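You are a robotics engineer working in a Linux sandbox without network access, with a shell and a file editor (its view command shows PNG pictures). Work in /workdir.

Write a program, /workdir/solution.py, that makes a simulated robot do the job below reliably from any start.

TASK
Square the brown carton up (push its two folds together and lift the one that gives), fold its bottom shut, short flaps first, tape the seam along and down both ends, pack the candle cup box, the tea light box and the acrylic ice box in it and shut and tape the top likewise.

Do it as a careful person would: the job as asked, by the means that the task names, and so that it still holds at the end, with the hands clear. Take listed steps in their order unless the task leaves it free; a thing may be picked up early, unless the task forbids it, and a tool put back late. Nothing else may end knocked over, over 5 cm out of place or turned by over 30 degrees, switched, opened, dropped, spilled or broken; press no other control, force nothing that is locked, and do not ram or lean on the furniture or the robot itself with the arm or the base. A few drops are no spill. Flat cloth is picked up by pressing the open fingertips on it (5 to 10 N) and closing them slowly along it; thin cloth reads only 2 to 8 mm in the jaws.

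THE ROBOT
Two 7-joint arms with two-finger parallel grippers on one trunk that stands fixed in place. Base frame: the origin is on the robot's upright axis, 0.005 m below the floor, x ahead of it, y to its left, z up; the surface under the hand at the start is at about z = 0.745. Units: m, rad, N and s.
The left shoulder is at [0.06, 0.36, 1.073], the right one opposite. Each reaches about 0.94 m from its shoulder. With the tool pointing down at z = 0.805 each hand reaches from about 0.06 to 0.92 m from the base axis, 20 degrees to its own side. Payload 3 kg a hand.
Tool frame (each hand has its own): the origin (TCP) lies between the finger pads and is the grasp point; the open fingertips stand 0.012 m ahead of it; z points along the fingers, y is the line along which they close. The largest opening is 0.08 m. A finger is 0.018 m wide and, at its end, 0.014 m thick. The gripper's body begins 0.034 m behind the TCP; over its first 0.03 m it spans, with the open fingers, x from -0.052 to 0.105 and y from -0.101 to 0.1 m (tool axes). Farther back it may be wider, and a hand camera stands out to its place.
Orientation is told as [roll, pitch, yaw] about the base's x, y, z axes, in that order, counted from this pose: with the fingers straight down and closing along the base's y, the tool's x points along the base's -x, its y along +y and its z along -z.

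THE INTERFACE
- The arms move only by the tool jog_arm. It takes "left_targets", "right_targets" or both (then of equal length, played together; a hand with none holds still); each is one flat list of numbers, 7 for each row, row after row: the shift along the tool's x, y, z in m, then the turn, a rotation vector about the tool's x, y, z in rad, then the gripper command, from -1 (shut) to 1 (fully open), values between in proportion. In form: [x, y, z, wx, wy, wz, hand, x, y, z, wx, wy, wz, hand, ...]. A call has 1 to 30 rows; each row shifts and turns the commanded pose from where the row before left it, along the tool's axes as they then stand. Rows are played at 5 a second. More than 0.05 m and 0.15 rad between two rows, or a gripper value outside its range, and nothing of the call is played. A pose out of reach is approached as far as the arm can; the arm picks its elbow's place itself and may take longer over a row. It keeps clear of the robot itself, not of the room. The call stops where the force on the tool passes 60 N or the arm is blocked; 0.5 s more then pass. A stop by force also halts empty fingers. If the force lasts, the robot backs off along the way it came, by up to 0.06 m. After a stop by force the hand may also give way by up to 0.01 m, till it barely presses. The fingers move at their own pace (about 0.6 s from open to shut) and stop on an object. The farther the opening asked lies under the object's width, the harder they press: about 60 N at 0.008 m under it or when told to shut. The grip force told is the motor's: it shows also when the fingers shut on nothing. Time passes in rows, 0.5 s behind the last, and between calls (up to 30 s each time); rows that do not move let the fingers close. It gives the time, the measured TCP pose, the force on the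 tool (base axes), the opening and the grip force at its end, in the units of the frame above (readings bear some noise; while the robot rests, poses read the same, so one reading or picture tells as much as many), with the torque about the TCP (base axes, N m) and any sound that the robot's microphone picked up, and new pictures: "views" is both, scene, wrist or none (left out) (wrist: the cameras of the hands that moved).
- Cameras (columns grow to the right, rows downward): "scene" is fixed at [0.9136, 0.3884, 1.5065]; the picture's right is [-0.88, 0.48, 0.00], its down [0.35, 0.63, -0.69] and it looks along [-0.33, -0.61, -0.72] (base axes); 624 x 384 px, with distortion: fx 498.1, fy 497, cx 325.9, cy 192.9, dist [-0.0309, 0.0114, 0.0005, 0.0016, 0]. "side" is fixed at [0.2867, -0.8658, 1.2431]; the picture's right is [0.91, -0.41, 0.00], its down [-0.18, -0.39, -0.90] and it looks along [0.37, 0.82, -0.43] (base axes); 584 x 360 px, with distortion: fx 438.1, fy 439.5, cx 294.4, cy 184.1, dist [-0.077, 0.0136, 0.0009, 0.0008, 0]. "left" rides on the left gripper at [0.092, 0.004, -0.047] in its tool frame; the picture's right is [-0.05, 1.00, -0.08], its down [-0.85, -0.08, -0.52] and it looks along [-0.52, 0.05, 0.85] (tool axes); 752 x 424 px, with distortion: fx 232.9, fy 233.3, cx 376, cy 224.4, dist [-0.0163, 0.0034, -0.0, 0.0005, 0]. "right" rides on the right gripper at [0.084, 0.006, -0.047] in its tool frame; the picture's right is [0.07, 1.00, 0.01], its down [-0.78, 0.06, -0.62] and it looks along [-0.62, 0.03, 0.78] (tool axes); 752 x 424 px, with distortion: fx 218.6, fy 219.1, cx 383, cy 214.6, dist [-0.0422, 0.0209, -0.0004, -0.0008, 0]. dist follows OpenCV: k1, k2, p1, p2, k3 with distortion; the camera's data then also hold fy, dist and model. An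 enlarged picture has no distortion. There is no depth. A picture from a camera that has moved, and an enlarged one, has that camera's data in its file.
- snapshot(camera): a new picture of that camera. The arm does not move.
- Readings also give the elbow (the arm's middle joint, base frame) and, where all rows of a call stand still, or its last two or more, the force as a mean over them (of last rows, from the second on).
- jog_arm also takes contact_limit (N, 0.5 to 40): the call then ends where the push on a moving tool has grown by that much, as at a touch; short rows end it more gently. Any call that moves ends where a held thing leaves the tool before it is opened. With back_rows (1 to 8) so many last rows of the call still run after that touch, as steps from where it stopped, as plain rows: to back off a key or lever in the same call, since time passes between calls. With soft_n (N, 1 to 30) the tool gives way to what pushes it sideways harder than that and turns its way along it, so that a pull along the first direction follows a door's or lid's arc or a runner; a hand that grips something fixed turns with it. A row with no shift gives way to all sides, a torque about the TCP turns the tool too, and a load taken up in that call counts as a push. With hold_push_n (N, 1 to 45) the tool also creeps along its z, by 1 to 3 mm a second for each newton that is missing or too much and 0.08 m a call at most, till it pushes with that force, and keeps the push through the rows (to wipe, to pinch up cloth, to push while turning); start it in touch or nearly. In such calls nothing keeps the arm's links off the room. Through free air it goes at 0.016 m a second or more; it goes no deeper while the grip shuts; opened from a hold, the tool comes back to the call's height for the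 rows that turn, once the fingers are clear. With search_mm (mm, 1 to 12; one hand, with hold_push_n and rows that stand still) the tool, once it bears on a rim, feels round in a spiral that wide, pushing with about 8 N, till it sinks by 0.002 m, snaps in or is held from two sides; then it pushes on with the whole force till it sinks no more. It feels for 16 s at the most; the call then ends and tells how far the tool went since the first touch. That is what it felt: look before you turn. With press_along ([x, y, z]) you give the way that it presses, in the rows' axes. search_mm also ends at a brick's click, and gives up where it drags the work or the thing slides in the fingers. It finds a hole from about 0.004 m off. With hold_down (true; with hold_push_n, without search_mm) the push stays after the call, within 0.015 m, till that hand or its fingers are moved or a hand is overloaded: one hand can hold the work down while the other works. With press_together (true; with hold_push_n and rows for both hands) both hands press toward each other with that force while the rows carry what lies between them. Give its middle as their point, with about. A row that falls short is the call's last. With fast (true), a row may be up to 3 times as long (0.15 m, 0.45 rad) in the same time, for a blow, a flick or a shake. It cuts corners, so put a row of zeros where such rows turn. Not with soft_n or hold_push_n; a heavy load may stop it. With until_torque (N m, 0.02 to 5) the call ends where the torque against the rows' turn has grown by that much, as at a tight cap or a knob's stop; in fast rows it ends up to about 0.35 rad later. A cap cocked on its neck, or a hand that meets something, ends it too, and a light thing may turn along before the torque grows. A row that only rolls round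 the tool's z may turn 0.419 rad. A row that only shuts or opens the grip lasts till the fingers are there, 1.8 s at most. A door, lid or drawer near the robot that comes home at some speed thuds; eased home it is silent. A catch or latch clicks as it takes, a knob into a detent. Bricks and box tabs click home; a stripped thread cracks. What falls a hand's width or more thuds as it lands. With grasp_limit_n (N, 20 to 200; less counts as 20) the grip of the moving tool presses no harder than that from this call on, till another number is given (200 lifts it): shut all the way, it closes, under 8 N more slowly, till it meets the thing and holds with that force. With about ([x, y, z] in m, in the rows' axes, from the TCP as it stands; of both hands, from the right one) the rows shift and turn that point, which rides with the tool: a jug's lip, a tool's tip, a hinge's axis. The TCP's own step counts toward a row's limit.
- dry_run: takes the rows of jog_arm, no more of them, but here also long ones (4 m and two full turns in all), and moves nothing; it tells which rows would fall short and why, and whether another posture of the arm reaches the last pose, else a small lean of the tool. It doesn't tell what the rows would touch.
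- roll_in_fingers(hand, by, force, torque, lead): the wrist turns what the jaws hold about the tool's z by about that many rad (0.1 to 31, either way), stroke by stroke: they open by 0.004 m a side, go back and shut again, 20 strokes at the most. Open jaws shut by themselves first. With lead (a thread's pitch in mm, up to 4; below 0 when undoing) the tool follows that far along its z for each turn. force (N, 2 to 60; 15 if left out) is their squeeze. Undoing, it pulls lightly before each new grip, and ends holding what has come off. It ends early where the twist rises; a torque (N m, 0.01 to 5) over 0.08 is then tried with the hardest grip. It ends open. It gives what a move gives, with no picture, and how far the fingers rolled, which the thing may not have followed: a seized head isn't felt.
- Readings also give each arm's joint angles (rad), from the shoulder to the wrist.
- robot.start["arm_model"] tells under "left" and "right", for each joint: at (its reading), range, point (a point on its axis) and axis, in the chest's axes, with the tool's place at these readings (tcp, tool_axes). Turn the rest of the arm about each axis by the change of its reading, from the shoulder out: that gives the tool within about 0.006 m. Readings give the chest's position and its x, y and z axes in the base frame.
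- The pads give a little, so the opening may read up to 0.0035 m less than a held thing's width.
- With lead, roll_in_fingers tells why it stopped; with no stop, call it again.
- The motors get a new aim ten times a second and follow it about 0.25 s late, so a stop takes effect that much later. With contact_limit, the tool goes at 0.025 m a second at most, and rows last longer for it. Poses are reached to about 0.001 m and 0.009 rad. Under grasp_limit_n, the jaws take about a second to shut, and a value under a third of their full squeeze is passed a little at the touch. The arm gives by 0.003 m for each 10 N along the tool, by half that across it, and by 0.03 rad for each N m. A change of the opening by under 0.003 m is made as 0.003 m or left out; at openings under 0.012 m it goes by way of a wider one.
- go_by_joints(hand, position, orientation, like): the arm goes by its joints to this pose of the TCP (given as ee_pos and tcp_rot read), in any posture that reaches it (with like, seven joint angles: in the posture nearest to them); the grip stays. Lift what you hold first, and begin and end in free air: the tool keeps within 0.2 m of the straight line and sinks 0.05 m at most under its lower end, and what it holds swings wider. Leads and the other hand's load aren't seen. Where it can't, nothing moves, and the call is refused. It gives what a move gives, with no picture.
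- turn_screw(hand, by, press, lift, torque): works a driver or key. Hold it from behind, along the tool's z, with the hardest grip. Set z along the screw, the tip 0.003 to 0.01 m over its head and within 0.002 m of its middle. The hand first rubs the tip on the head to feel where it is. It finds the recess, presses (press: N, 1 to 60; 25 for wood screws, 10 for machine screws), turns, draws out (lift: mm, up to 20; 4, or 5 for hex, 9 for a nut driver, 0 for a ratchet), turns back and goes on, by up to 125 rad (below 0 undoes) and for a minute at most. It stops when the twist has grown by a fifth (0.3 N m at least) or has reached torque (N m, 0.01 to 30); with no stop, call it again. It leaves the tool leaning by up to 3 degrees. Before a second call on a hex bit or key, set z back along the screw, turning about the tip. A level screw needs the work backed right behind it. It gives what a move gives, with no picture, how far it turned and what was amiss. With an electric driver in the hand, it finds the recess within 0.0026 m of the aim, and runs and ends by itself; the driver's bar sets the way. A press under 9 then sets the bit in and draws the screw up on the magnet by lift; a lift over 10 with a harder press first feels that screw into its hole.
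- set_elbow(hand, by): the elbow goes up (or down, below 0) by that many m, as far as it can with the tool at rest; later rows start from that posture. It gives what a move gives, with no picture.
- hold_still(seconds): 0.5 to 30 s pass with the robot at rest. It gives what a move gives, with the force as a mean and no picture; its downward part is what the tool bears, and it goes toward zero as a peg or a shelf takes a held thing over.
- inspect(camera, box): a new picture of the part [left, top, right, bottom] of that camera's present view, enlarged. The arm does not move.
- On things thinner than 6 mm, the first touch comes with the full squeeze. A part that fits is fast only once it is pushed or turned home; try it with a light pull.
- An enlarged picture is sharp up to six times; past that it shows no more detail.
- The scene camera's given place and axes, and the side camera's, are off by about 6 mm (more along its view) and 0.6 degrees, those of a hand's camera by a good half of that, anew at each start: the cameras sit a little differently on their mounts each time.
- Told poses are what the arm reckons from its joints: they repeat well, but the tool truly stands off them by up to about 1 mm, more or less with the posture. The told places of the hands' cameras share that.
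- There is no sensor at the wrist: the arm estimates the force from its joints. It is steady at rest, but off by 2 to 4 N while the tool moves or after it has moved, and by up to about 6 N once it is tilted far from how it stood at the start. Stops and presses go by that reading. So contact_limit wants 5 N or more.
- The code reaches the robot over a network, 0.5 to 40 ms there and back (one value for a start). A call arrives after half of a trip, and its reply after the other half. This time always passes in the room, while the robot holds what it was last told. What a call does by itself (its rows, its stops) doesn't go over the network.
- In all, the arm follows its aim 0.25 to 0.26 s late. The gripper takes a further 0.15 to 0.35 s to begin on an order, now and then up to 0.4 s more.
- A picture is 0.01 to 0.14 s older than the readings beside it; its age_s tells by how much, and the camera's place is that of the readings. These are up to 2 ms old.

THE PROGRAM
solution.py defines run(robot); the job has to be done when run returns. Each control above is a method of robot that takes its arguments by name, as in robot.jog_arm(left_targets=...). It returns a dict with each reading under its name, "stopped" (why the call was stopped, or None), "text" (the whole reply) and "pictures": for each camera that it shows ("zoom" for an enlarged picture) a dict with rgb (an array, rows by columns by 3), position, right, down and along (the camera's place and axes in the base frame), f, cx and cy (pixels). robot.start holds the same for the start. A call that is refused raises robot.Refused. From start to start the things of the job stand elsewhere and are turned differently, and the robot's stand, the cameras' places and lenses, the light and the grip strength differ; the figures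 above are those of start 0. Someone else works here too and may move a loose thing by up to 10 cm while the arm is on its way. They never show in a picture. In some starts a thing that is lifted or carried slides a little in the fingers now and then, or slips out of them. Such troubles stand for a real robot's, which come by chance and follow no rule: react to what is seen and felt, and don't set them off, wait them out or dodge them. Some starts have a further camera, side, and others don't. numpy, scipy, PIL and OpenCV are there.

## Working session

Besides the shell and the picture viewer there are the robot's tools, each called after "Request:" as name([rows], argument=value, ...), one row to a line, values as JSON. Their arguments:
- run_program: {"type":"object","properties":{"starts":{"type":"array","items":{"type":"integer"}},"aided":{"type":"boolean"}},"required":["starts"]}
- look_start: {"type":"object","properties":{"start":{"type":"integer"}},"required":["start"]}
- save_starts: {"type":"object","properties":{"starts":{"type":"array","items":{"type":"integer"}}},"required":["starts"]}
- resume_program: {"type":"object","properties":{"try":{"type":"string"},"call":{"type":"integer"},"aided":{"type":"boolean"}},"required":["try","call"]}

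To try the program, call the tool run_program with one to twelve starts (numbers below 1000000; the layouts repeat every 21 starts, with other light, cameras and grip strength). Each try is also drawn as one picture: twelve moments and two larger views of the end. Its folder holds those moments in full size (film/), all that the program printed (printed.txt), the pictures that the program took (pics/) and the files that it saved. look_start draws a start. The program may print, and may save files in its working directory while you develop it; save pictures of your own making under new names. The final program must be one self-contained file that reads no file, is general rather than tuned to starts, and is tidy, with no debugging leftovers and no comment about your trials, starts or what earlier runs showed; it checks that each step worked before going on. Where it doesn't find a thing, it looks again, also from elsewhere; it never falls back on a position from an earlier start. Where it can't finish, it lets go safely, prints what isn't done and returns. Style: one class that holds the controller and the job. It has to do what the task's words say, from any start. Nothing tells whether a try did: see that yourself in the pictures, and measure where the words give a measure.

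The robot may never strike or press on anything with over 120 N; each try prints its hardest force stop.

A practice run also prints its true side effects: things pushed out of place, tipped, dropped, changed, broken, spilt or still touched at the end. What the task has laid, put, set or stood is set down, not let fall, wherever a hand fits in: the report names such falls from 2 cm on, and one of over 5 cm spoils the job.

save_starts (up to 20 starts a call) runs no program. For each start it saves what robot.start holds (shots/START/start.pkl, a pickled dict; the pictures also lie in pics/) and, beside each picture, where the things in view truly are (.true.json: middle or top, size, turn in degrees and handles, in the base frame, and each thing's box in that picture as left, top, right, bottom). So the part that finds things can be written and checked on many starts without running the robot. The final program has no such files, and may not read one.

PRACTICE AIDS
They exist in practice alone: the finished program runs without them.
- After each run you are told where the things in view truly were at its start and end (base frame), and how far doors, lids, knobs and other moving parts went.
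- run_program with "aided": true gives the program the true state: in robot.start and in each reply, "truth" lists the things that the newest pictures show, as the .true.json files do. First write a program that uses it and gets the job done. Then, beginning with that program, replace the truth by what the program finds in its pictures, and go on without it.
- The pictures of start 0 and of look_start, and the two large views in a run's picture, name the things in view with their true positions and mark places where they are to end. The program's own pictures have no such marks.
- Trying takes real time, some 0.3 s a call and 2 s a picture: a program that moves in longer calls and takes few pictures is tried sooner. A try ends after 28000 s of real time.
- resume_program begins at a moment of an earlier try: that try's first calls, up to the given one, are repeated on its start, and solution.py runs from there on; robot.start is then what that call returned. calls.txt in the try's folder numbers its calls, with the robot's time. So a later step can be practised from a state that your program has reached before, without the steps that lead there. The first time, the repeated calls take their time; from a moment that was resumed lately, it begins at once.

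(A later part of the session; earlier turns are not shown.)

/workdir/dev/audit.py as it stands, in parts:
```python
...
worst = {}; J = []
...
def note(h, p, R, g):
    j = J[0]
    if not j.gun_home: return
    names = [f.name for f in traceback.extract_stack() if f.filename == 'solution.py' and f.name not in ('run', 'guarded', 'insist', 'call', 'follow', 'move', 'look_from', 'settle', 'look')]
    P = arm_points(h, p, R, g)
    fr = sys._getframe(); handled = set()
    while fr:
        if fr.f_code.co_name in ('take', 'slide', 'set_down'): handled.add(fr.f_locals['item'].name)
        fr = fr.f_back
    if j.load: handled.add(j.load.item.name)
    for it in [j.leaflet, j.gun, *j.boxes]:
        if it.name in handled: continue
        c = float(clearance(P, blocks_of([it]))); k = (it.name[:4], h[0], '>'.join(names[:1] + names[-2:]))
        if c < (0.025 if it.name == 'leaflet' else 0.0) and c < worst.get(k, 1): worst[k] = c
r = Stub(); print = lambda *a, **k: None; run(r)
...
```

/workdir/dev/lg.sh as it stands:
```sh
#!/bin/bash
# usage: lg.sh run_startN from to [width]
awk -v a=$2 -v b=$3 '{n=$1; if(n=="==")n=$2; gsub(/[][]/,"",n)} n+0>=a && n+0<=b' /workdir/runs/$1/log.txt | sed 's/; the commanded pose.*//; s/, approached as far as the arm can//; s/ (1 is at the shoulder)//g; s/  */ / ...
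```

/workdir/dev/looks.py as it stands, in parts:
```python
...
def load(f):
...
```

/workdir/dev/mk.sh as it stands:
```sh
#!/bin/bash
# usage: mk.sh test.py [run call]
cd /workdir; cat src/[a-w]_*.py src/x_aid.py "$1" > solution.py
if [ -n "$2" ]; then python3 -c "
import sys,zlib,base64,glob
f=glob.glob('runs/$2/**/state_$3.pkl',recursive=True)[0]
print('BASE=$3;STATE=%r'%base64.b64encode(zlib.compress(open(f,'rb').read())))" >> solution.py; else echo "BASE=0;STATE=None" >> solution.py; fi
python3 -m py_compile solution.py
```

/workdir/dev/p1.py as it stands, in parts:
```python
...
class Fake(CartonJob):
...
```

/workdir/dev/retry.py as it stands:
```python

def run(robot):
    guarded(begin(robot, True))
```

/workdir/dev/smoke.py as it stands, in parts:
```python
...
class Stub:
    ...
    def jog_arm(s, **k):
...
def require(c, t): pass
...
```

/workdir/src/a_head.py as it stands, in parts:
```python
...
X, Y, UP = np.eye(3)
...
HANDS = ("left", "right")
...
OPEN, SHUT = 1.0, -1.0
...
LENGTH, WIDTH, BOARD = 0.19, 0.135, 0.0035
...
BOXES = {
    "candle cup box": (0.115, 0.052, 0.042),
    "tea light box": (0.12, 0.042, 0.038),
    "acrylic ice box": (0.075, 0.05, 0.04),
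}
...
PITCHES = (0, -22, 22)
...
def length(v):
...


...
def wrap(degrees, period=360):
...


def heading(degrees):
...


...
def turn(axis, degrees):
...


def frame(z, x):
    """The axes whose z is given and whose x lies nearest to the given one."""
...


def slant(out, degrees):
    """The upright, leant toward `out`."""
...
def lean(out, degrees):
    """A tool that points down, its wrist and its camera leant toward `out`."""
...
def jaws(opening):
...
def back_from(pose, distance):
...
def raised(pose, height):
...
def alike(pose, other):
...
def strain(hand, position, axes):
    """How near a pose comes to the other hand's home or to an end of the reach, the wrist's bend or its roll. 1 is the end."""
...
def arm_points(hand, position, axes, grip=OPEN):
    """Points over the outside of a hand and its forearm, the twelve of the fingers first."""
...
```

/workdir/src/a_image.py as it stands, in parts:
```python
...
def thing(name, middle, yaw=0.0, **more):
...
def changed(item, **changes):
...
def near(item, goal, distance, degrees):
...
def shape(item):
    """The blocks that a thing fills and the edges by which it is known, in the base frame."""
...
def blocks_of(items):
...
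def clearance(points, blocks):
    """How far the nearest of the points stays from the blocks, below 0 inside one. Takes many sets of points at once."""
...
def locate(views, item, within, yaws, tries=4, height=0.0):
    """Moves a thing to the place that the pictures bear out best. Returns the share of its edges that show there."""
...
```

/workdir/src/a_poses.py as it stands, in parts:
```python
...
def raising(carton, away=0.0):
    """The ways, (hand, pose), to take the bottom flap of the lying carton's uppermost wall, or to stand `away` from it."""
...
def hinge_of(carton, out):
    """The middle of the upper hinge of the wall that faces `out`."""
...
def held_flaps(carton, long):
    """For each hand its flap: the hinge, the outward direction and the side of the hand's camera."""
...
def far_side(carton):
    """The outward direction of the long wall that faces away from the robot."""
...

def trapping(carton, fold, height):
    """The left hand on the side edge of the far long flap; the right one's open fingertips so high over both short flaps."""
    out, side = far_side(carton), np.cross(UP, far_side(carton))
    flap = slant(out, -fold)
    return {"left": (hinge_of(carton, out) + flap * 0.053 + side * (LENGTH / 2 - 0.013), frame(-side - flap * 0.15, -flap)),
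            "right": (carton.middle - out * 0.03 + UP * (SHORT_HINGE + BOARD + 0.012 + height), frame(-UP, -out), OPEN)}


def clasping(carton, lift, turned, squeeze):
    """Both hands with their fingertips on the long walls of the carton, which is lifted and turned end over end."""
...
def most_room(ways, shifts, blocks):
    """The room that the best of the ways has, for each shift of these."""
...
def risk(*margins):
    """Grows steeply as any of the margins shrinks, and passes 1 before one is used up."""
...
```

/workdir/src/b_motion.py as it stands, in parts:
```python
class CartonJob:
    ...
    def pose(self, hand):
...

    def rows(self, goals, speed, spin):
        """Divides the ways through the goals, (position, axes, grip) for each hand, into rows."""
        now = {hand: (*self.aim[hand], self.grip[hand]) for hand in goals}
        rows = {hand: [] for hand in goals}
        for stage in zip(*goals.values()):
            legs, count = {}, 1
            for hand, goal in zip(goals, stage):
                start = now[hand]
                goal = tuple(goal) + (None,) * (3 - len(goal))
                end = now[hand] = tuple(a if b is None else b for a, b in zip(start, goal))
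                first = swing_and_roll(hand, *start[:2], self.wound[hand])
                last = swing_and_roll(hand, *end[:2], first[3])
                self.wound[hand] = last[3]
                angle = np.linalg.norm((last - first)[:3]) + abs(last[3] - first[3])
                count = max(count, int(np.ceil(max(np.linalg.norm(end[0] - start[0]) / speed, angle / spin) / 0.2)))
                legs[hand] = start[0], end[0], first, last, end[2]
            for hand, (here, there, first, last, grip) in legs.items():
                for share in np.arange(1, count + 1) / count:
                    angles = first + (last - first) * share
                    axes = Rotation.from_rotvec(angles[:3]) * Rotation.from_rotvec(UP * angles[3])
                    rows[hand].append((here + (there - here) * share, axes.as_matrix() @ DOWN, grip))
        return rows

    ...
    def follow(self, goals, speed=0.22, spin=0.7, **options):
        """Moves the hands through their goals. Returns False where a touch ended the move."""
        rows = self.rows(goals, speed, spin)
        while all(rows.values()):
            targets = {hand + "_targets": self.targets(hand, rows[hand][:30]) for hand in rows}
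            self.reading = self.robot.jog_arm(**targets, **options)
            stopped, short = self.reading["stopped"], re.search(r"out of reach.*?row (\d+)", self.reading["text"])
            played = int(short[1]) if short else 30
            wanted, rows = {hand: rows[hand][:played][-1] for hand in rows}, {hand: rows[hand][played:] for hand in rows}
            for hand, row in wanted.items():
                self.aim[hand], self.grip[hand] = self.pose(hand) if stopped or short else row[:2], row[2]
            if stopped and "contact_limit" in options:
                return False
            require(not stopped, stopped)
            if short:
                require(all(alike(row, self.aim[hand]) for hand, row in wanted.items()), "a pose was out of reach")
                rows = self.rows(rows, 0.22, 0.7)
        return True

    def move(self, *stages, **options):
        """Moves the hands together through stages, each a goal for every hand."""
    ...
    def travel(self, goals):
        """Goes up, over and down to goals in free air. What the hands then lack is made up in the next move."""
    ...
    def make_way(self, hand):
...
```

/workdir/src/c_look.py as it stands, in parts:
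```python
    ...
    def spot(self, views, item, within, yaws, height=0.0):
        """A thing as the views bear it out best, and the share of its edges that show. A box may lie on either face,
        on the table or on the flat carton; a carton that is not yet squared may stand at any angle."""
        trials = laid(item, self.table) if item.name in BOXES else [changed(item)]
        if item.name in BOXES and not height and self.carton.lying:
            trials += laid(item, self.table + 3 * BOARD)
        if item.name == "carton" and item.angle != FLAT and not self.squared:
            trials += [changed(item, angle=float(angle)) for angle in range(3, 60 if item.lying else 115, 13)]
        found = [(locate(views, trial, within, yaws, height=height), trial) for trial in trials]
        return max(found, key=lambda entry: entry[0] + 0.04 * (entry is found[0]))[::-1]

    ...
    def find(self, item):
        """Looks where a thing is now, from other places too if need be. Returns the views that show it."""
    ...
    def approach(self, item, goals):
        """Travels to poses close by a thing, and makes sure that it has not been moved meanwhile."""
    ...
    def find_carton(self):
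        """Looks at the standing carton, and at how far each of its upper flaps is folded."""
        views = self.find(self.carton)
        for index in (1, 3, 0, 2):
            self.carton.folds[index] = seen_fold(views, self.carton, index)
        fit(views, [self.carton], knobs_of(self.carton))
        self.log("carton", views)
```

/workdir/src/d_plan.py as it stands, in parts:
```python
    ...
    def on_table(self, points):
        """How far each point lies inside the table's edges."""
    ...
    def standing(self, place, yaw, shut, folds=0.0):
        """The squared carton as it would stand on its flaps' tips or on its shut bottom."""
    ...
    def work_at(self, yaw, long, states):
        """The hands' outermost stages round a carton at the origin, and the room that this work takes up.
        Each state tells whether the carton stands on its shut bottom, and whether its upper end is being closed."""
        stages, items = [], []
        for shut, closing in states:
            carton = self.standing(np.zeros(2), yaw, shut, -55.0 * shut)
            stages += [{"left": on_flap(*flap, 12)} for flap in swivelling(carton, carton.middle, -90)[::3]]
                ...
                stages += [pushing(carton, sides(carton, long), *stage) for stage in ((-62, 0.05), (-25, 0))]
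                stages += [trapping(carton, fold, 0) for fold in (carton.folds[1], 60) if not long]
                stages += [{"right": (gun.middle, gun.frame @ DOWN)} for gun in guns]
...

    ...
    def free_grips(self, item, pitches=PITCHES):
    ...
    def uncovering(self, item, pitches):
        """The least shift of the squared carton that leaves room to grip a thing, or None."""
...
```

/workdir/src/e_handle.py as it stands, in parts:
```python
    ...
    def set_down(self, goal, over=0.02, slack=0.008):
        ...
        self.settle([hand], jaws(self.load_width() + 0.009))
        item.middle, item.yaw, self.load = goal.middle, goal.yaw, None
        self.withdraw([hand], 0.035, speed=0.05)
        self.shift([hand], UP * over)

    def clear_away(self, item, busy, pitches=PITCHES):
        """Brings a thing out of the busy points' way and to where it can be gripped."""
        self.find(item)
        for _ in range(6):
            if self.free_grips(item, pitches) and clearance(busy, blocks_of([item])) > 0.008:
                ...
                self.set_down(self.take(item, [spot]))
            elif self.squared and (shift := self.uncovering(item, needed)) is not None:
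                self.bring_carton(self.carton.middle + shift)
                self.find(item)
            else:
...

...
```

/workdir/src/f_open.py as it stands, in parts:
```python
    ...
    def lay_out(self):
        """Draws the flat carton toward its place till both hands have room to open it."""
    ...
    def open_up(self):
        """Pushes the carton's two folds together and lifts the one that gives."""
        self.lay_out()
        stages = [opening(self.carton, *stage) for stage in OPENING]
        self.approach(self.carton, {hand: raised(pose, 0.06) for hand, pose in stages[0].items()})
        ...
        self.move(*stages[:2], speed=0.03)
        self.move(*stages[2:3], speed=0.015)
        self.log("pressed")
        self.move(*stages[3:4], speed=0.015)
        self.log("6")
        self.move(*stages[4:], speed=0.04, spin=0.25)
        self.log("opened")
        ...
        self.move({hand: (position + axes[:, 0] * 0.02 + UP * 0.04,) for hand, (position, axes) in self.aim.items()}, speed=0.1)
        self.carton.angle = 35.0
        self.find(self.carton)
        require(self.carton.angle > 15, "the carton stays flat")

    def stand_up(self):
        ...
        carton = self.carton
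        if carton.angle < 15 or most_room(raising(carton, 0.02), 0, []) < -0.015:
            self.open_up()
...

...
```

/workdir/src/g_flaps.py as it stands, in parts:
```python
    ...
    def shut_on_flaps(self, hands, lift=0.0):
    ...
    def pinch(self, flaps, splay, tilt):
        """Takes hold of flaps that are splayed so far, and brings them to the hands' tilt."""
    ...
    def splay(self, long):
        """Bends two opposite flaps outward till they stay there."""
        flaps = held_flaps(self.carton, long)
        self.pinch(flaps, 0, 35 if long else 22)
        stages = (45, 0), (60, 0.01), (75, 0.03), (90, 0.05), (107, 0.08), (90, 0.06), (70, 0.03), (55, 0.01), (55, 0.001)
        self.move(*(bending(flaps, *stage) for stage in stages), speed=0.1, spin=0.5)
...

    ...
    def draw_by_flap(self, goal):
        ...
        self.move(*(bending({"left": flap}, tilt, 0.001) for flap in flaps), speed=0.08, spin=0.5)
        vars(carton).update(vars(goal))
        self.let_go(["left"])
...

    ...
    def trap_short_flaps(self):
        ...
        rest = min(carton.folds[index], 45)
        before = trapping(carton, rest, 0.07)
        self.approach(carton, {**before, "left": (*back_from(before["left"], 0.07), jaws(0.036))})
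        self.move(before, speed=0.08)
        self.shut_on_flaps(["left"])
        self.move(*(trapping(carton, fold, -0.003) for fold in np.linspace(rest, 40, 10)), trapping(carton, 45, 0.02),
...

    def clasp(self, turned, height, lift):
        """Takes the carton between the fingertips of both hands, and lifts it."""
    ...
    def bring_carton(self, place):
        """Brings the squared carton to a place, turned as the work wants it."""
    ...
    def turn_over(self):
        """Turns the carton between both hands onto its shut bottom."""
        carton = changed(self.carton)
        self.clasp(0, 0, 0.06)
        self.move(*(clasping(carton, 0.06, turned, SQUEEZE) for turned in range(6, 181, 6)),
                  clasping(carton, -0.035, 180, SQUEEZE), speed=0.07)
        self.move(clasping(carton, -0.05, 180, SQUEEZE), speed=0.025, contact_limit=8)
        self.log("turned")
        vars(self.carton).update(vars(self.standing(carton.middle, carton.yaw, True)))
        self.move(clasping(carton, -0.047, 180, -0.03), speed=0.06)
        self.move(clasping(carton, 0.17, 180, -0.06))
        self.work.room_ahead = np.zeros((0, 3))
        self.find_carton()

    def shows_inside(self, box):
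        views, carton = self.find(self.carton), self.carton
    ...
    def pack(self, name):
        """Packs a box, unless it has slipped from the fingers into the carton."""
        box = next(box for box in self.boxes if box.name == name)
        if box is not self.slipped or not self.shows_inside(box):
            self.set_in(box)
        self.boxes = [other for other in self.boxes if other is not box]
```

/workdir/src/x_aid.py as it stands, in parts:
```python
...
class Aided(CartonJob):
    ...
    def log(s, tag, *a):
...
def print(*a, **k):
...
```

```bash
cd /workdir && cat > tmp/c.py <<'E'
exec(open('dev/looks.py').read())
for run in sorted(glob.glob('runs/08[348]_start*')+glob.glob('runs/100_start*')):
    fs=sorted(glob.glob(run+'/look_*.pkl'),key=lambda f:int(re.search(r'look_(\d+)',f)[1]))
    if not fs: continue
    d=pickle.load(open(fs[0],'rb')); st=SimpleNamespace(**d['state'])
    T={}
    for f in fs[:3][::-1]: T.update(pickle.load(open(f,'rb'))['truth'])
    z=[T[b.name]['centre'][2]-b.middle[2] for b in st.boxes if b.name in T]
    things=[*st.boxes,st.gun,st.carton]; blocks=blocks_of(things)
    spots = np.random.default_rng(0).dirichlet([0.5] * len(things), 300) @ [item.middle for item in things]
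    spots[:, 2] = st.table + 0.012
    if 'start24' in run:
        ways = [(hand, spot, lean(heading(yaw), 0)) for spot in spots for hand in HANDS for yaw in (135, 180, 225)]
        hand, spot, axes = max(ways, key=lambda way: min(clearance(arm_points(*way, SHUT), blocks), 0.03, 0.97 - strain(*way)) - 0.03 * way[1][0])
        print(hand,spot,[(i.name,clearance(arm_points(hand,spot,axes,SHUT),blocks_of([i]))) for i in things])
    print(run[5:],np.round(1000*np.array(z),1),end='; ')
E
python3 tmp/c.py
```

```text
083_start7 [-0.5]; 084_start21 [-0.1 -0.1 -0.1]; 084_start22 [0.5 0.5 0.5]; 084_start23 [0.3 0.3 0.3]; left [ 0.5324 -0.0481  0.7506] [('candle cup box', np.float64(0.02000000000000003)), ('tea light box', np.float64(0.024000000000000046)), ('acrylic ice box', np.float64(0.05933547251034317)), ('tape gun', np.float64(0.21829559579420704)), ('carton', np.float64(0.008962949544278136))]
084_start24 [-3.6 -3.6 -3.6]; 084_start28 [-0.7 -0.7 -0.7]; 084_start30 [-0.8 -0.8 -0.8]; 084_start31 [-0.6 -0.6 -0.6]; 084_start36 [-0.1 -0.1 -0.1]; 084_start50 [0. 0. 0.]; 084_start53 [-0.2 -0.2 -0.2]; 084_start58 [0.1 0.1 0.1]; 084_start62 [-0.1 -0.1 -0.1]; 
```

```bash
cd /workdir && cat > tmp/c.py <<'E'
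import sys; sys.argv=['x']; __name__='x'
exec(open('dev/p1.py').read())
R=[]
for k in range(0,105):
    j=Fake(k); things=[*j.boxes,j.gun,j.carton]; blocks=blocks_of(things); row=[]
    for n,pts,al in ((300,[i.middle for i in things],0.5),(3000,[i.middle for i in things],0.5),(3000,[b[0] for b in blocks_of(things[:3])+blocks_of([j.gun])[1:]+list(shape(j.carton)[0])],0.08)):
        spots=np.random.default_rng(0).dirichlet([al]*len(pts),n)@pts; spots[:,2]=j.table+0.012
        sc=np.array([np.minimum(np.minimum(clearance(arm_points(h,spots,lean(heading(y),0),SHUT),blocks),0.97-strain(h,spots,lean(heading(y),0))),0.03) for h in HANDS for y in (135,180,225)]).max(0)
        b=(sc-0.03*spots[:,0]).argmax(); row+=[sc[b],j.on_table(spots[b])]
    R.append(row)
R=np.array(R)*1000; print(np.sort(R,0)[:8].round())
E
OMP_NUM_THREADS=1 python3 tmp/c.py
```

```text
[[  6.  99.   6.  92.   6.  50.]
 [  6.  99.   7.  96.   6.  54.]
 [  6. 101.   8.  97.   7.  64.]
 [  7. 112.   8. 103.   8.  73.]
 [  8. 114.   8. 104.   8.  81.]
 [  8. 115.   9. 105.   8.  81.]
 [  8. 116.   9. 105.   9.  84.]
 [  8. 116.  11. 112.   9.  85.]]
```

```bash
cd /workdir && cat > tmp/c.py <<'E'
import sys; sys.argv=['x']; __name__='x'
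exec(open('dev/p1.py').read())
R=[]
for k in range(0,105):
    j=Fake(k); things=[*j.boxes,j.gun,j.carton]; blocks=blocks_of(things); row=[]
    for n,pts,al,sc in ((2000,[i.middle for i in things],0.5,1),(2000,[i.middle for i in things],0.5,1.3),(2000,[i.middle for i in things],0.2,1)):
        w=np.random.default_rng(0).dirichlet([al]*len(pts),n); spots=(0.2+(w-0.2)*sc)@pts; spots[:,2]=j.table+0.012
        ways=[(h,(0*X,lean(heading(y),0),jaws(0.014))) for h in HANDS for y in range(0,360,30)]
        a,r=clearance(spots[:,None],blocks),most_room(ways,spots,blocks)
        b=(risk(a-0.03,r)+0.1*spots[:,0]).argmin(); row+=[a[b],r[b],j.on_table(spots[b])]
    R.append(row)
R=np.array(R)*1000; print(np.sort(R,0)[[0,1,2,4,8,16,32]].round())
E
OMP_NUM_THREADS=1 python3 tmp/c.py
```

```text
Still running in the background as job /tmp/bash_jobs.1000/398a15c104c4 (pid 15850).
```

```bash
cat /tmp/bash_jobs.1000/398a15c104c4/stdout /tmp/bash_jobs.1000/398a15c104c4/stderr; cd /workdir; dev/lg.sh 084_start30 100 135 260; dev/lg.sh 084_start28 366 410 230
```

```text
[[ 33.   6.  95.  42.   6.  37.  38.   6. 101.]
 [ 40.   6. 104.  45.   8.  68.  41.   7. 104.]
 [ 42.   8. 108.  47.   8.  71.  41.   8. 110.]
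 [ 44.   8. 112.  47.   8.  75.  44.   8. 112.]
 [ 47.   8. 115.  49.   8.  89.  48.   8. 123.]
 [ 50.  12. 140.  52.  17. 111.  50.  14. 139.]
 [ 54.  18. 160.  56.  20. 155.  54.  19. 161.]]
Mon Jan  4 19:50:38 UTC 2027
 [100] ['stopped in row 6 (right hand']
103 slid: 0.0216 L[2.7 1.6 1.2] R[ 1.8 -1.1 11.9] | th 32.8 mid [ 0.565 -0.121 0.775] yaw -88.8
106 found: tape gun off [ 0. -1. 1.] yaw 0.4 support 0.87
108 found: carton off [-0. 0. 0.] yaw -0.5 ang 32.4 support 0.54
== 108 step 4 fetch_gun t=298
111 approach: carton off [-0. 0. 0.] yaw -0.5 ang 32.4 | there off [-1. -1. 0.] yaw -0.0 ang 33.1 | gain -0.00 support 0.49 twist left 0.90
 [115] ['left hand out of reach: row 7 (row 7: the arm is stretched; short by 0.007 m and 0.052 rad)'] [ 0.6 1.2 1. 0.5 -0.8 1.7 -0.6]
117 hanging: L[-1.3 0.5 -0.1] R[0.2 1.1 0.3] | th 34.7 bb=-8 mid [ 0.545 -0.142 0.919] yaw -90.3
 [121] ['left hand out of reach: row 2 (row 2: joint 4 at its end; short by 0.027 m and 0.0 rad)'] [ 0.8 1.3 -0.2 0.1 0.2 1.8 -0.8]
123 trouble: L[ 2.5 -0.3 0.5] R[0.1 0.7 0.6] | th 34.3 bb=-8 mid [ 0.557 -0.141 0.854] yaw -91.1
 [126] ['stopped in row 19 (left hand): the arm was blocked
129 found: carton off [0. 0. 1.] yaw 0.0 ang 34.8 support 0.53
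129 carton: off [1. 0. 1.] yaw -0.1 ang 35.4 folds [ -1. -10. -4. 1.] || th 34.3 bb=-8 mid [ 0.557 -0.141 0.854] yaw -91.1
132 approach: carton off [1. 0. 1.] yaw -0.1 ang 35.4 | there off [-1. -1. 1.] yaw 0.0 ang 34.7 | gain 0.00 support 0.54 twist right 0.79
368 lowered: [ 0.0004 0.0008 -0.0022] L[ 0.1 0.1 -1.9] R[-1.9 2.1 -1. ] | th 87.2 bb=90 fb=90 lb=90 rb=90 bt=-50 ft=-51 lt=-51 rt=-51 mid [ 0.627 -0.132 0.799] yaw -89.8
== 371 step 19 pack t=983
373 found: carton off [-0. -0. 2.] yaw 0.2 ang 92.9 support 0.57
373 carton: off [-0. -0. 2.] yaw 0.2 ang 92.9 folds [-50. -51. -52. -50.] || th 87.2 bb=90 fb=90 rb=90 bt=-50 ft=-51 lt=-51 rt=-51 mid [ 0.627 -0.132 0.799] yaw -89.8
== 373 step 20 find_carton t=988
376 found: acrylic ice box off [-141. -119. 6.] yaw 79.2 support 0.55
378 trouble: L[ 0.5 -0.5 -1.7] R[-1.6 1.3 0.5] | th 87.2 bb=90 fb=90 lb=90 rb=90 bt=-50 ft=-51 lt=-51 rt=-51 mid [ 0.627 -0.133 0.799] yaw -89.7
383 found: carton off [-0. -0. 2.] yaw 0.2 ang 92.9 support 0.56
383 carton: off [-0. -0. 2.] yaw 0.2 ang 92.9 folds [-50. -51. -52. -49.] || th 87.2 bb=90 fb=90 rb=90 bt=-50 ft=-51 lt=-51 rt=-51 mid [ 0.627 -0.132 0.799] yaw -89.8
386 found: acrylic ice box off [-133. -34. 1.] yaw 81.3 support 0.15
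388 found: acrylic ice box off [-185. -121. 1.] yaw 79.4 support 0.16
390 found: acrylic ice box off [-142. -120. 6.] yaw 79.2 support 0.43
392 trouble: L[ 0. -0.4 -1.4] R[-1.7 0.9 -1.2] | th 87.2 bb=90 fb=90 lb=90 rb=90 bt=-50 ft=-51 lt=-51 rt=-51 mid [ 0.627 -0.133 0.799] yaw -89.7
398 found: carton off [-0. -0. 2.] yaw 0.2 ang 92.9 support 0.56
398 carton: off [-0. -0. 2.] yaw 0.2 ang 92.9 folds [-50. -51. -52. -49.] || th 87.2 bb=90 fb=90 rb=90 bt=-50 ft=-51 lt=-51 rt=-51 mid [ 0.627 -0.132 0.799] yaw -89.8
401 found: acrylic ice box off [-133. -34. 1.] yaw 81.2 support 0.15
403 found: acrylic ice box off [-182. -34. 1.] yaw 79.0 support 0.17
405 found: acrylic ice box off [-142. -120. 6.] yaw 79.0 support 0.42
407 trouble: L[-0.5 -1.3 -2. ] R[-3.6 2.1 0.1] | th 87.2 bb=90 fb=90 lb=90 rb=90 bt=-50 ft=-51 lt=-51 rt=-51 mid [ 0.627 -0.133 0.799] yaw -89.7
```

```bash
cd /workdir && sed -n '188,224p;238,249p;314,333p' src/a_image.py; python3 dev/ov.py 084_start28:376 084_start28:386 084_start28:388 084_start28:390
```

```text
def tinted(views, box):
    """The share of a box's top that shows its colour."""
    grid = box.middle + (level_grid(UP, 20, 0.045) * box.size / 2) @ axes_of(box).T
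    return np.mean(level_maps(views, grid, TINTS[box.name])[1] > 0.15)


def candidates(views, item, within, yaws):
    """Yields (score, middle, yaw): a thing's own place, then where within that distance its level edges and colour show best."""
    blocks, lines = shape(item)
    lines = lines[abs(lines[:, 1, 2] - lines[:, 0, 2]) < 0.1 * np.linalg.norm(lines[:, 1] - lines[:, 0], axis=1)]
    which, share = sampling(lines, CELL)
    points = along_lines(lines, which, share)
    seen = in_sight(points, item.middle + UP * 0.3, blocks)
    offsets, outward = points[seen] - item.middle, np.cross(UP, (lines[:, 1] - lines[:, 0])[which[seen]])
    outward /= np.copysign(np.linalg.norm(outward, axis=1), (outward * offsets).sum(axis=1))[:, None]
    reach, rim = int(within / CELL), int(np.linalg.norm(offsets[:, :2], axis=1).max() / CELL) + 6
    scores = np.zeros((len(yaws), 2 * reach + 1, 2 * reach + 1), np.float32)
    layers = np.round((offsets[:, 2] - offsets[:, 2].max()) / 0.009)
    for part in (layers == layer for layer in np.unique(layers) if np.mean(layers == layer) > 0.05):
        grid = level_grid(item.middle + UP * offsets[part, 2].mean(), reach + rim)
        edges, paint = level_maps(views, grid, TINTS.get(item.name))
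        maps = cv2.GaussianBlur(np.float32(np.dstack([edges.real, edges.imag, paint])), (0, 0), 0.8)
        for score, yaw in zip(scores, yaws):
            places, outs = (vectors[part] @ turn(UP, yaw - item.yaw).T for vectors in (offsets, outward))
            doubled = (outs[:, 0] + 1j * outs[:, 1]) ** 2
            pattern = np.zeros((2 * rim + 1, 2 * rim + 1, 3), np.float32)
            for channel, aside, weight in ((0, 0, doubled.real), (1, 0, doubled.imag), (2, -0.01, 1), (2, 0.012, -0.8)):
                cells = np.round((places + outs * aside) / CELL).astype(int) + rim
                np.add.at(pattern, (cells[:, 1], cells[:, 0], channel), weight)
            score += cv2.matchTemplate(maps, pattern, cv2.TM_CCORR) / len(offsets)
    grid = level_grid(item.middle, reach)
    yield float(scores[abs(yaws - item.yaw).argmin(), reach, reach]), item.middle, item.yaw
    while scores.max() > 0:
        best = np.unravel_index(scores.argmax(), scores.shape)
        yield float(scores[best]), grid[best[1:]], float(yaws[best[0]])
        scores[:, np.linalg.norm(grid - grid[best[1:]], axis=-1) < rim * CELL / 2] = 0

def line_support(views, lines, blocks):
    """The share of the lines, as far as they are in sight, that lies on the pictures' edges."""
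    which, share = sampling(lines, 0.006)
    points, found = along_lines(lines, which, share), [np.zeros(15)]
    for view in views:
        pixels = project(view, points)
        normals = normals_of(pixels, project(view, along_lines(lines, which, share + 0.01)))
        seen = shows(view, pixels) & in_sight(points, view.picture["position"], blocks)
        found.append(edge_profiles(view, pixels, normals, 4)[seen, 6:11].max(axis=1))
    return np.concatenate(found).mean()


def knobs_of(item, height=0.0):
    knobs = [(item, "middle", X * 0.008), (item, "middle", Y * 0.008), (item, "middle", UP * height), (item, "yaw", 5.0)]
    if item.name == "carton" and item.angle != FLAT:
        knobs += [(item, "angle", 6.0)] + [(item, "folds", flap * 10) for flap in np.eye(4)[item.folds < 85] if not item.lying]
    return knobs


def locate(views, item, within, yaws, tries=4, height=0.0):
    """Moves a thing to the place that the pictures bear out best. Returns the share of its edges that show there."""
    found = []
    for score, middle, yaw in islice(candidates(views, item, within, yaws), tries):
        trial = changed(item, middle=middle, yaw=yaw)
        support = fit(views, [trial], knobs_of(trial, height))
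        support -= 0.3 * (item.name in BOXES and tinted(views, trial) < 0.3)
        found.append((score + 2 * support, support, trial))
    _, support, trial = max(found, key=lambda entry: entry[0], default=(0, 0.0, item))
    vars(item).update(vars(trial))
    return support
```

View /workdir/tmp/a.png

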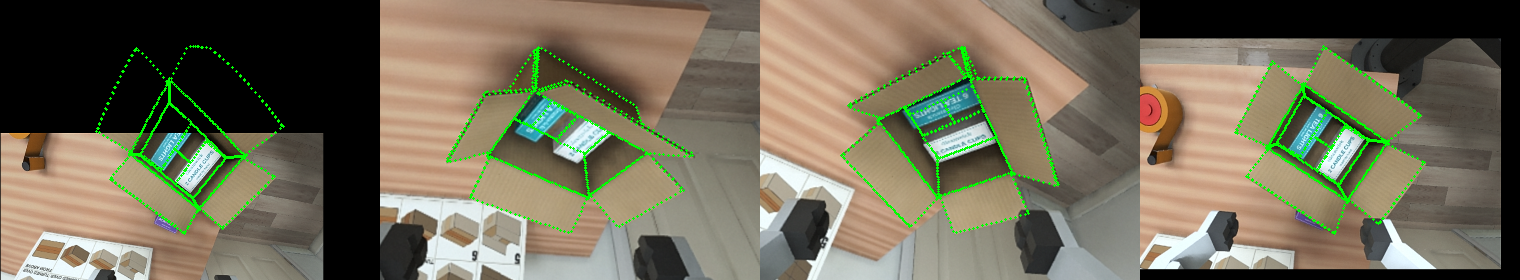

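```bash
cd /workdir && cat > tmp/e.py <<'E'
import sys; sys.path.insert(0,'dev'); from sub import *
sub('src/c_look.py','''        spots = np.random.default_rng(0).dirichlet([0.5] * len(things), 300) @ [item.middle for item in things]
        spots[:, 2] = self.table + 0.012
        ways = [(hand, spot, lean(heading(yaw), 0)) for spot in spots for hand in HANDS for yaw in (135, 180, 225)]
        hand, spot, axes = max(ways, key=lambda way: min(clearance(arm_points(*way, SHUT), blocks), 0.03,
                                                         0.97 - strain(*way)) - 0.03 * way[1][0])
        self.travel({hand: (spot + UP * 0.025, axes, jaws(0.014))})
''','''        spots = np.random.default_rng(0).dirichlet([0.5] * len(things), 800) @ [item.middle for item in things]
        spots[:, 2] = self.table + 0.012
        ways = [(hand, (0 * X, lean(heading(yaw), 0), jaws(0.014))) for hand in HANDS for yaw in range(90, 271, 30)]
        spot = spots[np.argmin(risk(clearance(spots[:, None], blocks) - 0.03, most_room(ways, spots, blocks)) + 0.1 * spots @ X)]
        hand, (_, *rest) = max(ways, key=lambda way: most_room([way], spot, blocks))
        self.travel({hand: (spot + UP * 0.025, *rest)})
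''')
sub('src/c_look.py','''range(3, 60 if item.lying else 115, 13)]
        found = [(locate(views, trial, within, yaws, height=height), trial) for trial in trials]
''','''range(3, 85 if item.lying else 115, 13)]
        outside = self.carton if self.squared and item.name in BOXES else None
        found = [(locate(views, trial, within, yaws, height=height, outside=outside), trial) for trial in trials]
''')
sub('src/a_image.py','''tries=4, height=0.0):''','''tries=4, height=0.0, outside=None):''')
sub('src/a_image.py','''        found.append((score + 2 * support, support, trial))''','''        if not (outside and near(trial, outside, 0.09, 360)):
            found.append((score + 2 * support, support, trial))''')
sub('src/b_motion.py','''                count = max(count, int(np.ceil(max(np.linalg.norm(end[0] - start[0]) / speed, angle / spin) / 0.2)))
''','''                pace = min(speed, 0.06) if self.by_leaflet(hand, start) or self.by_leaflet(hand, end) else speed
                count = max(count, int(np.ceil(max(length(end[0] - start[0]) / pace, angle / spin) / 0.2)))
''')
sub('src/b_motion.py','''    def rows(self''','''    def by_leaflet(self, hand, pose):
        return clearance(arm_points(hand, *pose), blocks_of([self.leaflet])) < 0.025

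    def rows(self''')
sub('src/b_motion.py','''        """Moves the hands through their goals. Returns False where a touch ended the move."""
        rows = self.rows(goals, speed, spin)
        while all(rows.values()):
            targets = {hand + "_targets": self.targets(hand, rows[hand][:30]) for hand in rows}
            self.reading = self.robot.jog_arm(**targets, **options)
            stopped, short = self.reading["stopped"], re.search(r"out of reach.*?row (\\d+)", self.reading["text"])
            played = int(short[1]) if short else 30
            wanted, rows = {hand: rows[hand][:played][-1] for hand in rows}, {hand: rows[hand][played:] for hand in rows}
            for hand, row in wanted.items():
                self.aim[hand], self.grip[hand] = self.pose(hand) if stopped or short else row[:2], row[2]
            if stopped and "contact_limit" in options:
                return False
            require(not stopped, stopped)
            if short:
                require(all(alike(row, self.aim[hand]) for hand, row in wanted.items()), "a pose was out of reach")
                rows = self.rows(rows, 0.22, 0.7)
        return True
''','''        """Moves the hands through their goals. Returns False where a touch ended the move. After a jolt that barely
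        reached the force limit, the move goes on once."""
        rows, jolted = self.rows(goals, speed, spin), False
        while all(rows.values()):
            targets = {hand + "_targets": self.targets(hand, rows[hand][:30]) for hand in rows}
            self.reading = self.robot.jog_arm(**targets, **options)
            stopped, short = self.reading["stopped"], re.search(r"out of reach.*?row (\\d+)", self.reading["text"])
            jolt = not jolted and re.search(r"row (\\d+).*its limit at 6[01] N", stopped or "")
            played = int((jolt or short or (0, 30))[1])
            wanted = {hand: rows[hand][:played][-1] for hand in rows}
            rows = {hand: [wanted[hand]] * bool(jolt) + rows[hand][played:] for hand in rows}
            for hand, row in wanted.items():
                self.aim[hand], self.grip[hand] = self.pose(hand) if stopped or short else row[:2], row[2]
            if stopped and not jolt:
                require("contact_limit" in options, stopped)
                return False
            require(not short or all(alike(row, self.aim[hand]) for hand, row in wanted.items()), "a pose was out of reach")
            if jolt or short:
                rows, jolted = self.rows(rows, 1.1 * speed, 0.72), jolted or jolt
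        return True
''')
sub('src/d_plan.py','''[trapping(carton, fold, 0) for fold in (carton.folds[1], 60) if not long]''','''[trapping(carton, fold, 0, away) for fold, away in ((carton.folds[1], 0.04), (60, 0)) if not long]''')
sub('src/a_poses.py','''def trapping(carton, fold, height):
    """The left hand on the side edge of the far long flap; the right one's open fingertips so high over both short flaps."""
    out, side = far_side(carton), np.cross(UP, far_side(carton))
    flap = slant(out, -fold)
    return {"left": (hinge_of(carton, out) + flap * 0.053 + side * (LENGTH / 2 - 0.013), frame(-side - flap * 0.15, -flap)),
''','''def trapping(carton, fold, height, away=0.0):
    """The left hand on the side edge of the far long flap, or `away` from it; the right one's open fingertips so high
    over both short flaps."""
    out, side = far_side(carton), np.cross(UP, far_side(carton))
    flap = slant(out, -fold)
    edge = hinge_of(carton, out) + flap * 0.053 + side * (LENGTH / 2 - 0.013)
    return {"left": back_from((edge, frame(-side - flap * 0.15, -flap)), away),
''')
sub('src/g_flaps.py','''        before = trapping(carton, rest, 0.07)
        self.approach(carton, {**before, "left": (*back_from(before["left"], 0.07), jaws(0.036))})
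        self.move(before, speed=0.08)
''','''        before = trapping(carton, rest, 0.07, 0.04)
        self.approach(carton, {**before, "left": (*raised(before["left"], 0.05), jaws(0.036))})
        self.move(before, trapping(carton, rest, 0.07), speed=0.08)
''')
sub('src/g_flaps.py','''        flaps = held_flaps(self.carton, long)
        self.pinch(flaps, 0, 35 if long else 22)
''','''        flaps, folds = held_flaps(self.carton, long), self.carton.folds[int(long)::2]
        if max(folds) < -25:
            return
        self.pinch(flaps, 0, 35 if long else 22)
''')
sub('src/g_flaps.py','''        carton = changed(self.carton)
        self.clasp(0, 0, 0.06)
''','''        carton = changed(self.carton)
        if carton.lower_fold:
            return
        self.clasp(0, 0, 0.06)
''')
sub('src/g_flaps.py','''        self.move(clasping(carton, -0.047, 180, -0.03), speed=0.06)
        self.move(clasping(carton, 0.17, 180, -0.06))
        self.work.room_ahead = np.zeros((0, 3))
''','''        self.work.room_ahead = np.zeros((0, 3))
        self.move(clasping(carton, -0.047, 180, -0.03), speed=0.06)
        self.move(clasping(carton, 0.17, 180, -0.06))
''')
sub('src/f_open.py','''        self.lay_out()
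        stages''','''        if self.carton.angle > 15:
            return
        self.lay_out()
        stages''')
sub('src/f_open.py','''        self.move(*stages[2:3], speed=0.015)
        self.log("pressed")
        self.move(*stages[3:4], speed=0.015)
        self.log("6")
''','''        self.carton.angle = 35.0
        for stage in stages[2:4]:
            self.move(stage, speed=0.015)
''')
sub('src/f_open.py','''        self.carton.angle = 35.0
        self.find(self.carton)
''','''        self.find(self.carton)
''')
E
python3 tmp/e.py; grep -n "open_up" src/*.py
```

```text
src/f_open.py:15:    def open_up(self):
src/f_open.py:41:            self.open_up()
src/j_job.py:40:            ("squaring the carton up", [(self.open_up,), (self.fetch_gun,), (self.stand_up,), (self.shear,)]),
```

```bash
cd /workdir && cat > tmp/e.py <<'E'
import sys; sys.path.insert(0,'dev'); from sub import *
sub('src/f_open.py','''        if self.carton.angle > 15:
            return
''','''        if self.carton.angle > 15 and most_room(raising(self.carton, 0.02), 0, []) > -0.015:
            return
''')
t=open('src/f_open.py').read(); a=t.index('        if carton.angle < 15 or'); b=t.index('        vars(carton).update(vars(goal))')
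t=t[:a]+'''        if not carton.lying:
            return
        self.open_up()
        goal = self.standing(self.work.place, carton.yaw + wrap(self.work.yaws[False] - carton.yaw, 180), False)
        goal.angle, out, ways = carton.angle, heading(goal.yaw + 90), {}
        for (hand, pose), (_, before) in zip(raising(carton), raising(carton, 0.04)):
            camera = turn(UP, goal.yaw - carton.yaw) @ pose[1][:, 0]
            ways[hand] = before, pose, *((hinge_of(goal, out) + UP * height, frame(-slant(out, tilt), camera))
                                         for height, tilt in ((0.114, 10), (0.054, 5)))
        hand = min(HANDS, key=lambda hand: max(strain(hand, *pose[:2]) for pose in ways[hand]))
        before, pose, hanging, down = ways[hand]
        self.make_way(hand)
        self.approach(carton, {hand: raised(back_from(pose, 0.08), 0.05)})
        self.follow({hand: [raised(before, -0.02), raised(pose, -0.02), raised(pose, 0.005)]}, speed=0.1)
        self.shut_on_flaps([hand], lift=0.18)
        self.move({hand: hanging}, speed=0.12)
        self.log("hanging")
        self.move({hand: down}, speed=0.04)
'''+t[b:]
open('src/f_open.py','w').write(t)
sub('src/e_handle.py','''    def clear_away(self, item, busy, pitches=PITCHES):
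        """Brings a thing out of the busy points' way and to where it can be gripped."""
        self.find(item)
''','''    def uncover(self, item, pitches):
        """Shifts the squared carton where that leaves room to grip a thing. Returns whether it did."""
        shift = self.uncovering(item, pitches) if self.squared else None
        if shift is not None:
            self.bring_carton(self.carton.middle + shift)
        return shift is not None

    def clear_away(self, item, busy, pitches=PITCHES):
        """Brings a thing out of the busy points' way and to where it can be gripped."""
        if not self.free_grips(item):
            self.uncover(item, PITCHES)
        self.find(item)
''')
sub('src/e_handle.py','''            elif self.squared and (shift := self.uncovering(item, needed)) is not None:
                self.bring_carton(self.carton.middle + shift)
''','''            elif self.uncover(item, needed):
''')
sub('src/e_handle.py','''        item.middle, item.yaw, self.load = goal.middle, goal.yaw, None
''','''        item.middle, item.yaw, self.load = goal.middle, goal.yaw, None
''')
sub('src/g_flaps.py','''        """Packs a box, unless it has slipped from the fingers into the carton."""
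        box = next(box for box in self.boxes if box.name == name)
        if box is not self.slipped or not self.shows_inside(box):
''','''        """Packs a box, unless an attempt that was cut short has left it in the carton."""
        box = next(box for box in self.boxes if box.name == name)
        if not ((box is self.slipped or near(box, self.carton, 0.06, 360)) and self.shows_inside(box)):
''')
sub('dev/audit.py','''    fr = sys._getframe()''','''    k = ('strain', h[0], '>'.join(names[:1] + names[-2:])); c = 1 - float(strain(h, p, R))
    if c < 0.012 and c < worst.get(k, 1): worst[k] = c
    fr = sys._getframe()''')
E
python3 tmp/e.py; dev/mk.sh dev/retry.py; seq 0 20 | OMP_NUM_THREADS=1 xargs -P2 -n1 python3 dev/audit.py 2>&1 | sort -n | cut -c1-600
```

```text
0 
1 
2 leaf l pack>approach>travel 16
3 
4 
5 
6 
7 strain r put_gun_back>slide>tow 8
8 leaf l pack>approach>travel -33; strain r fetch_gun>slide>drag 5; leaf l make_room_to_open>approach>travel 10
9 
10 strain r fetch_gun>slide>drag 4; leaf l pack>set_in>take 19; leaf l make_room_to_open>clear_away>set_down 21
11 leaf l pack>set_in>take 7
12 cand r stand_up>stand_up -3; strain l pack>set_in>set_down 12; leaf l pack>set_in>take 24
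13 
14 
15 leaf l pack>set_in>take 9; leaf l make_room_to_tape>clear_away>set_down 11
16 
17 
18 leaf r pack>set_in>take 19
19 acry l make_room_to_open>clear_away>set_down -3
20 
```

```bash
cd /workdir && sed "s/        if c < (0.025/        if it.name == 'leaflet' and c < 0.0: _print(h, names, p.round(3), R[:, 2].round(2), R[:, 0].round(2), round(c, 3), np.argmin(clearance(P[:, None], blocks_of([it]))), j.leaflet.middle, j.leaflet.yaw)\n&/" dev/audit.py > tmp/au.py && OMP_NUM_THREADS=1 python3 tmp/au.py 8 | cut -c1-260 | awk 'NR%3==1' | head -20
```

```text
left ['pack', 'set_in', 'clear_away', 'slide', 'approach', 'travel'] [0.797 0.346 0.959] [ 0. -0. -1.] [ 0.82  0.57 -0.  ] -0.004 39 [0.9515 0.0886 0.735 ] -38.94788574063743
left ['pack', 'set_in', 'clear_away', 'slide', 'approach', 'travel'] [0.797 0.346 0.923] [ 0. -0. -1.] [ 0.82  0.57 -0.  ] -0.033 39 [0.9515 0.0886 0.735 ] -38.94788574063743
left ['pack', 'set_in', 'clear_away', 'slide', 'approach', 'travel'] [0.797 0.346 0.887] [ 0.  0. -1.] [0.82 0.57 0.  ] -0.033 39 [0.9515 0.0886 0.735 ] -38.94788574063743
left ['pack', 'set_in', 'clear_away', 'slide', 'approach', 'travel'] [0.797 0.346 0.851] [ 0.  0. -1.] [0.82 0.57 0.  ] -0.033 39 [0.9515 0.0886 0.735 ] -38.94788574063743
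left ['pack', 'set_in', 'clear_away', 'slide', 'approach'] [0.797 0.346 0.839] [ 0.  0. -1.] [0.82 0.57 0.  ] -0.033 39 [0.9515 0.0886 0.735 ] -38.94788574063743
left ['pack', 'set_in', 'clear_away', 'slide', 'drag'] [0.797 0.346 0.828] [ 0.  0. -1.] [0.82 0.57 0.  ] -0.033 39 [0.9515 0.0886 0.735 ] -38.94788574063743
left ['pack', 'set_in', 'clear_away', 'slide', 'drag'] [0.797 0.346 0.795] [ 0.  0. -1.] [0.82 0.57 0.  ] -0.033 39 [0.9515 0.0886 0.735 ] -38.94788574063743
left ['pack', 'set_in', 'clear_away', 'slide', 'drag'] [0.797 0.346 0.788] [ 0.  0. -1.] [0.82 0.57 0.  ] -0.033 39 [0.9515 0.0886 0.735 ] -38.94788574063743
left ['pack', 'set_in', 'clear_away', 'slide', 'drag'] [0.797 0.346 0.782] [ 0.  0. -1.] [0.82 0.57 0.  ] -0.033 39 [0.9515 0.0886 0.735 ] -38.94788574063743
left ['pack', 'set_in', 'clear_away', 'slide', 'drag'] [0.797 0.346 0.777] [ 0.  0. -1.] [0.82 0.57 0.  ] -0.033 39 [0.9515 0.0886 0.735 ] -38.94788574063743
left ['pack', 'set_in', 'clear_away', 'slide', 'drag'] [0.797 0.346 0.777] [ 0.  0. -1.] [0.82 0.57 0.  ] -0.033 39 [0.9515 0.0886 0.735 ] -38.94788574063743
left ['pack', 'set_in', 'clear_away', 'slide', 'drag'] [0.789 0.346 0.777] [ 0.  0. -1.] [0.82 0.57 0.  ] -0.027 39 [0.9515 0.0886 0.735 ] -38.94788574063743
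left ['pack', 'set_in', 'clear_away', 'slide', 'drag'] [0.767 0.346 0.777] [ 0.  0. -1.] [0.82 0.57 0.  ] -0.01 39 [0.9515 0.0886 0.735 ] -38.94788574063743
left ['pack', 'set_in', 'clear_away', 'slide', 'withdraw'] [0.767 0.346 0.807] [ 0.  0. -1.] [0.82 0.57 0.  ] -0.01 39 [0.9515 0.0886 0.735 ] -38.94788574063743
left ['pack', 'set_in', 'clear_away', 'slide', 'find', 'travel'] [0.767 0.346 0.841] [ 0.  0. -1.] [0.82 0.57 0.  ] -0.01 39 [0.9515 0.0886 0.735 ] -38.94788574063743
left ['pack', 'set_in', 'clear_away', 'slide', 'find', 'travel'] [0.767 0.346 0.876] [ 0.  0. -1.] [0.82 0.57 0.  ] -0.01 39 [0.9515 0.0886 0.735 ] -38.94788574063743
left ['pack', 'set_in', 'clear_away', 'slide', 'find', 'travel'] [0.767 0.346 0.912] [ 0.  0. -1.] [0.82 0.57 0.  ] -0.01 39 [0.9515 0.0886 0.735 ] -38.94788574063743
left ['pack', 'set_in', 'clear_away', 'slide', 'find', 'travel'] [0.767 0.346 0.948] [ 0.  0. -1.] [0.82 0.57 0.  ] -0.01 39 [0.9515 0.0886 0.735 ] -38.94788574063743
left ['pack', 'set_in', 'clear_away', 'slide', 'approach', 'travel'] [0.767 0.346 0.947] [-0. -0. -1.] [ 0.82  0.57 -0.  ] -0.01 39 [0.9515 0.0886 0.735 ] -38.94788574063743
left ['pack', 'set_in', 'clear_away', 'slide', 'approach', 'travel'] [0.767 0.346 0.911] [-0.  0. -1.] [ 0.82  0.57 -0.  ] -0.01 39 [0.9515 0.0886 0.735 ] -38.94788574063743Exception ignored on flushing sys.stdout:
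BrokenPipeError: [Errno 32] Broken pipe
```

```bash
cd /workdir && OMP_NUM_THREADS=1 python3 dev/p1.py 2>&1 | cut -c1-200; OMP_NUM_THREADS=1 python3 dev/p1.py 8
```

```text
0 [ 0.56 -0.02] [0, -90]  can tea acr car(drag 4cm) | | | | 19s
1 [ 0.59 -0.03] [0, -90]  can tea acr car(drag 12cm) | | | acr | 21s
3 [ 0.56 -0.02] [0, -80]  acr can(drag 5cm) can tea car(drag 5cm) | | | | 17s
2 [ 0.61 -0.02] [0, -90]  can tea acr car(drag 11cm) | tap(tow12 11cm) | acr | car acr | tap(tow12 11cm) 20s
5 [0.56 0.  ] [0, -90]  can tea acr car(drag 7cm) | tap(boss14 13cm) | | | tap(boss14 13cm) 20s
4 [ 0.56 -0.02] [0, -90]  can tea acr car(drag 10cm) | tap(tow12 11cm) | acr | tea | tap(tow12 11cm) 24s
6 [ 0.56 -0.02] [0, -80]  can tea acr car(drag 6cm) | tap(boss23 12cm) | | | tap(boss23 12cm) 20s
7 [ 0.62 -0.13] [0, -90]  can tea acr car(drag 18cm) | tap(drag22 19cm) | | car tea car | tap(tow0 6cm) tap(boss23 11cm) 17s
8 [0.54 0.02] [0, -80]  can tea acr car(drag 20cm) | tap(drag34 22cm) | | !!the candle cup box cannot be got at 22s
9 [ 0.56 -0.03] [0, -80]  can can(drag 3cm) can(drag 0cm) can(drag 0cm) can(drag 0cm) can(drag 0cm) !!the candle cup box stays in the way 27s
10 [0.5  0.16] [10, -80]  can tea acr car(drag 13cm) | tap(drag40 17cm) | | | tap(tow24 14cm) 18s
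11 [ 0.56 -0.02] [0, -90]  can tea acr car(drag 6cm) | | | | 18s
12 [ 0.59 -0.03] [0, -90]  tea acr car(drag 11cm) | tap(boss23 14cm) | | car car | tap(boss23 14cm) 22s
14 [0.48 0.06] [10, -90]  can tea acr car(drag 10cm) | | | | 16s
13 [ 0.61 -0.02] [0, -90]  can tea acr car(drag 22cm) | | tap | | tap 34s
15 [ 0.59 -0.06] [0, -80]  can tea car(drag 19cm) | tap(tow12 16cm) | can | car tea | tap(tow12 16cm) 18s
16 [0.61 0.02] [0, -80]  can tea acr car(drag 11cm) | | | | 16s
17 [0.56 0.02] [0, -90]  can tea acr car(drag 3cm) | | | | 17s
18 [0.46 0.08] [10, -90]  can tea acr car(drag 13cm) | | | | 18s
19 [0.51 0.03] [5, -90]  can tea car(drag 13cm) | | | car | 13s
20 [ 0.59 -0.03] [0, -90]  can tea acr car(drag 16cm) | tap(tow0 !-4 14cm) | can | car | tap(tow12 14cm) 21s
8 [0.54 0.02] [0, -80]  can(0.80 0.35 125) tea(0.71 0.30 127) acr(0.78 -0.05 142) car(drag 20cm)(0.58 -0.02 -74) | tap(drag34 22cm)(0.80 -0.40 85) | | !!the candle cup box cannot be got at 21s
```

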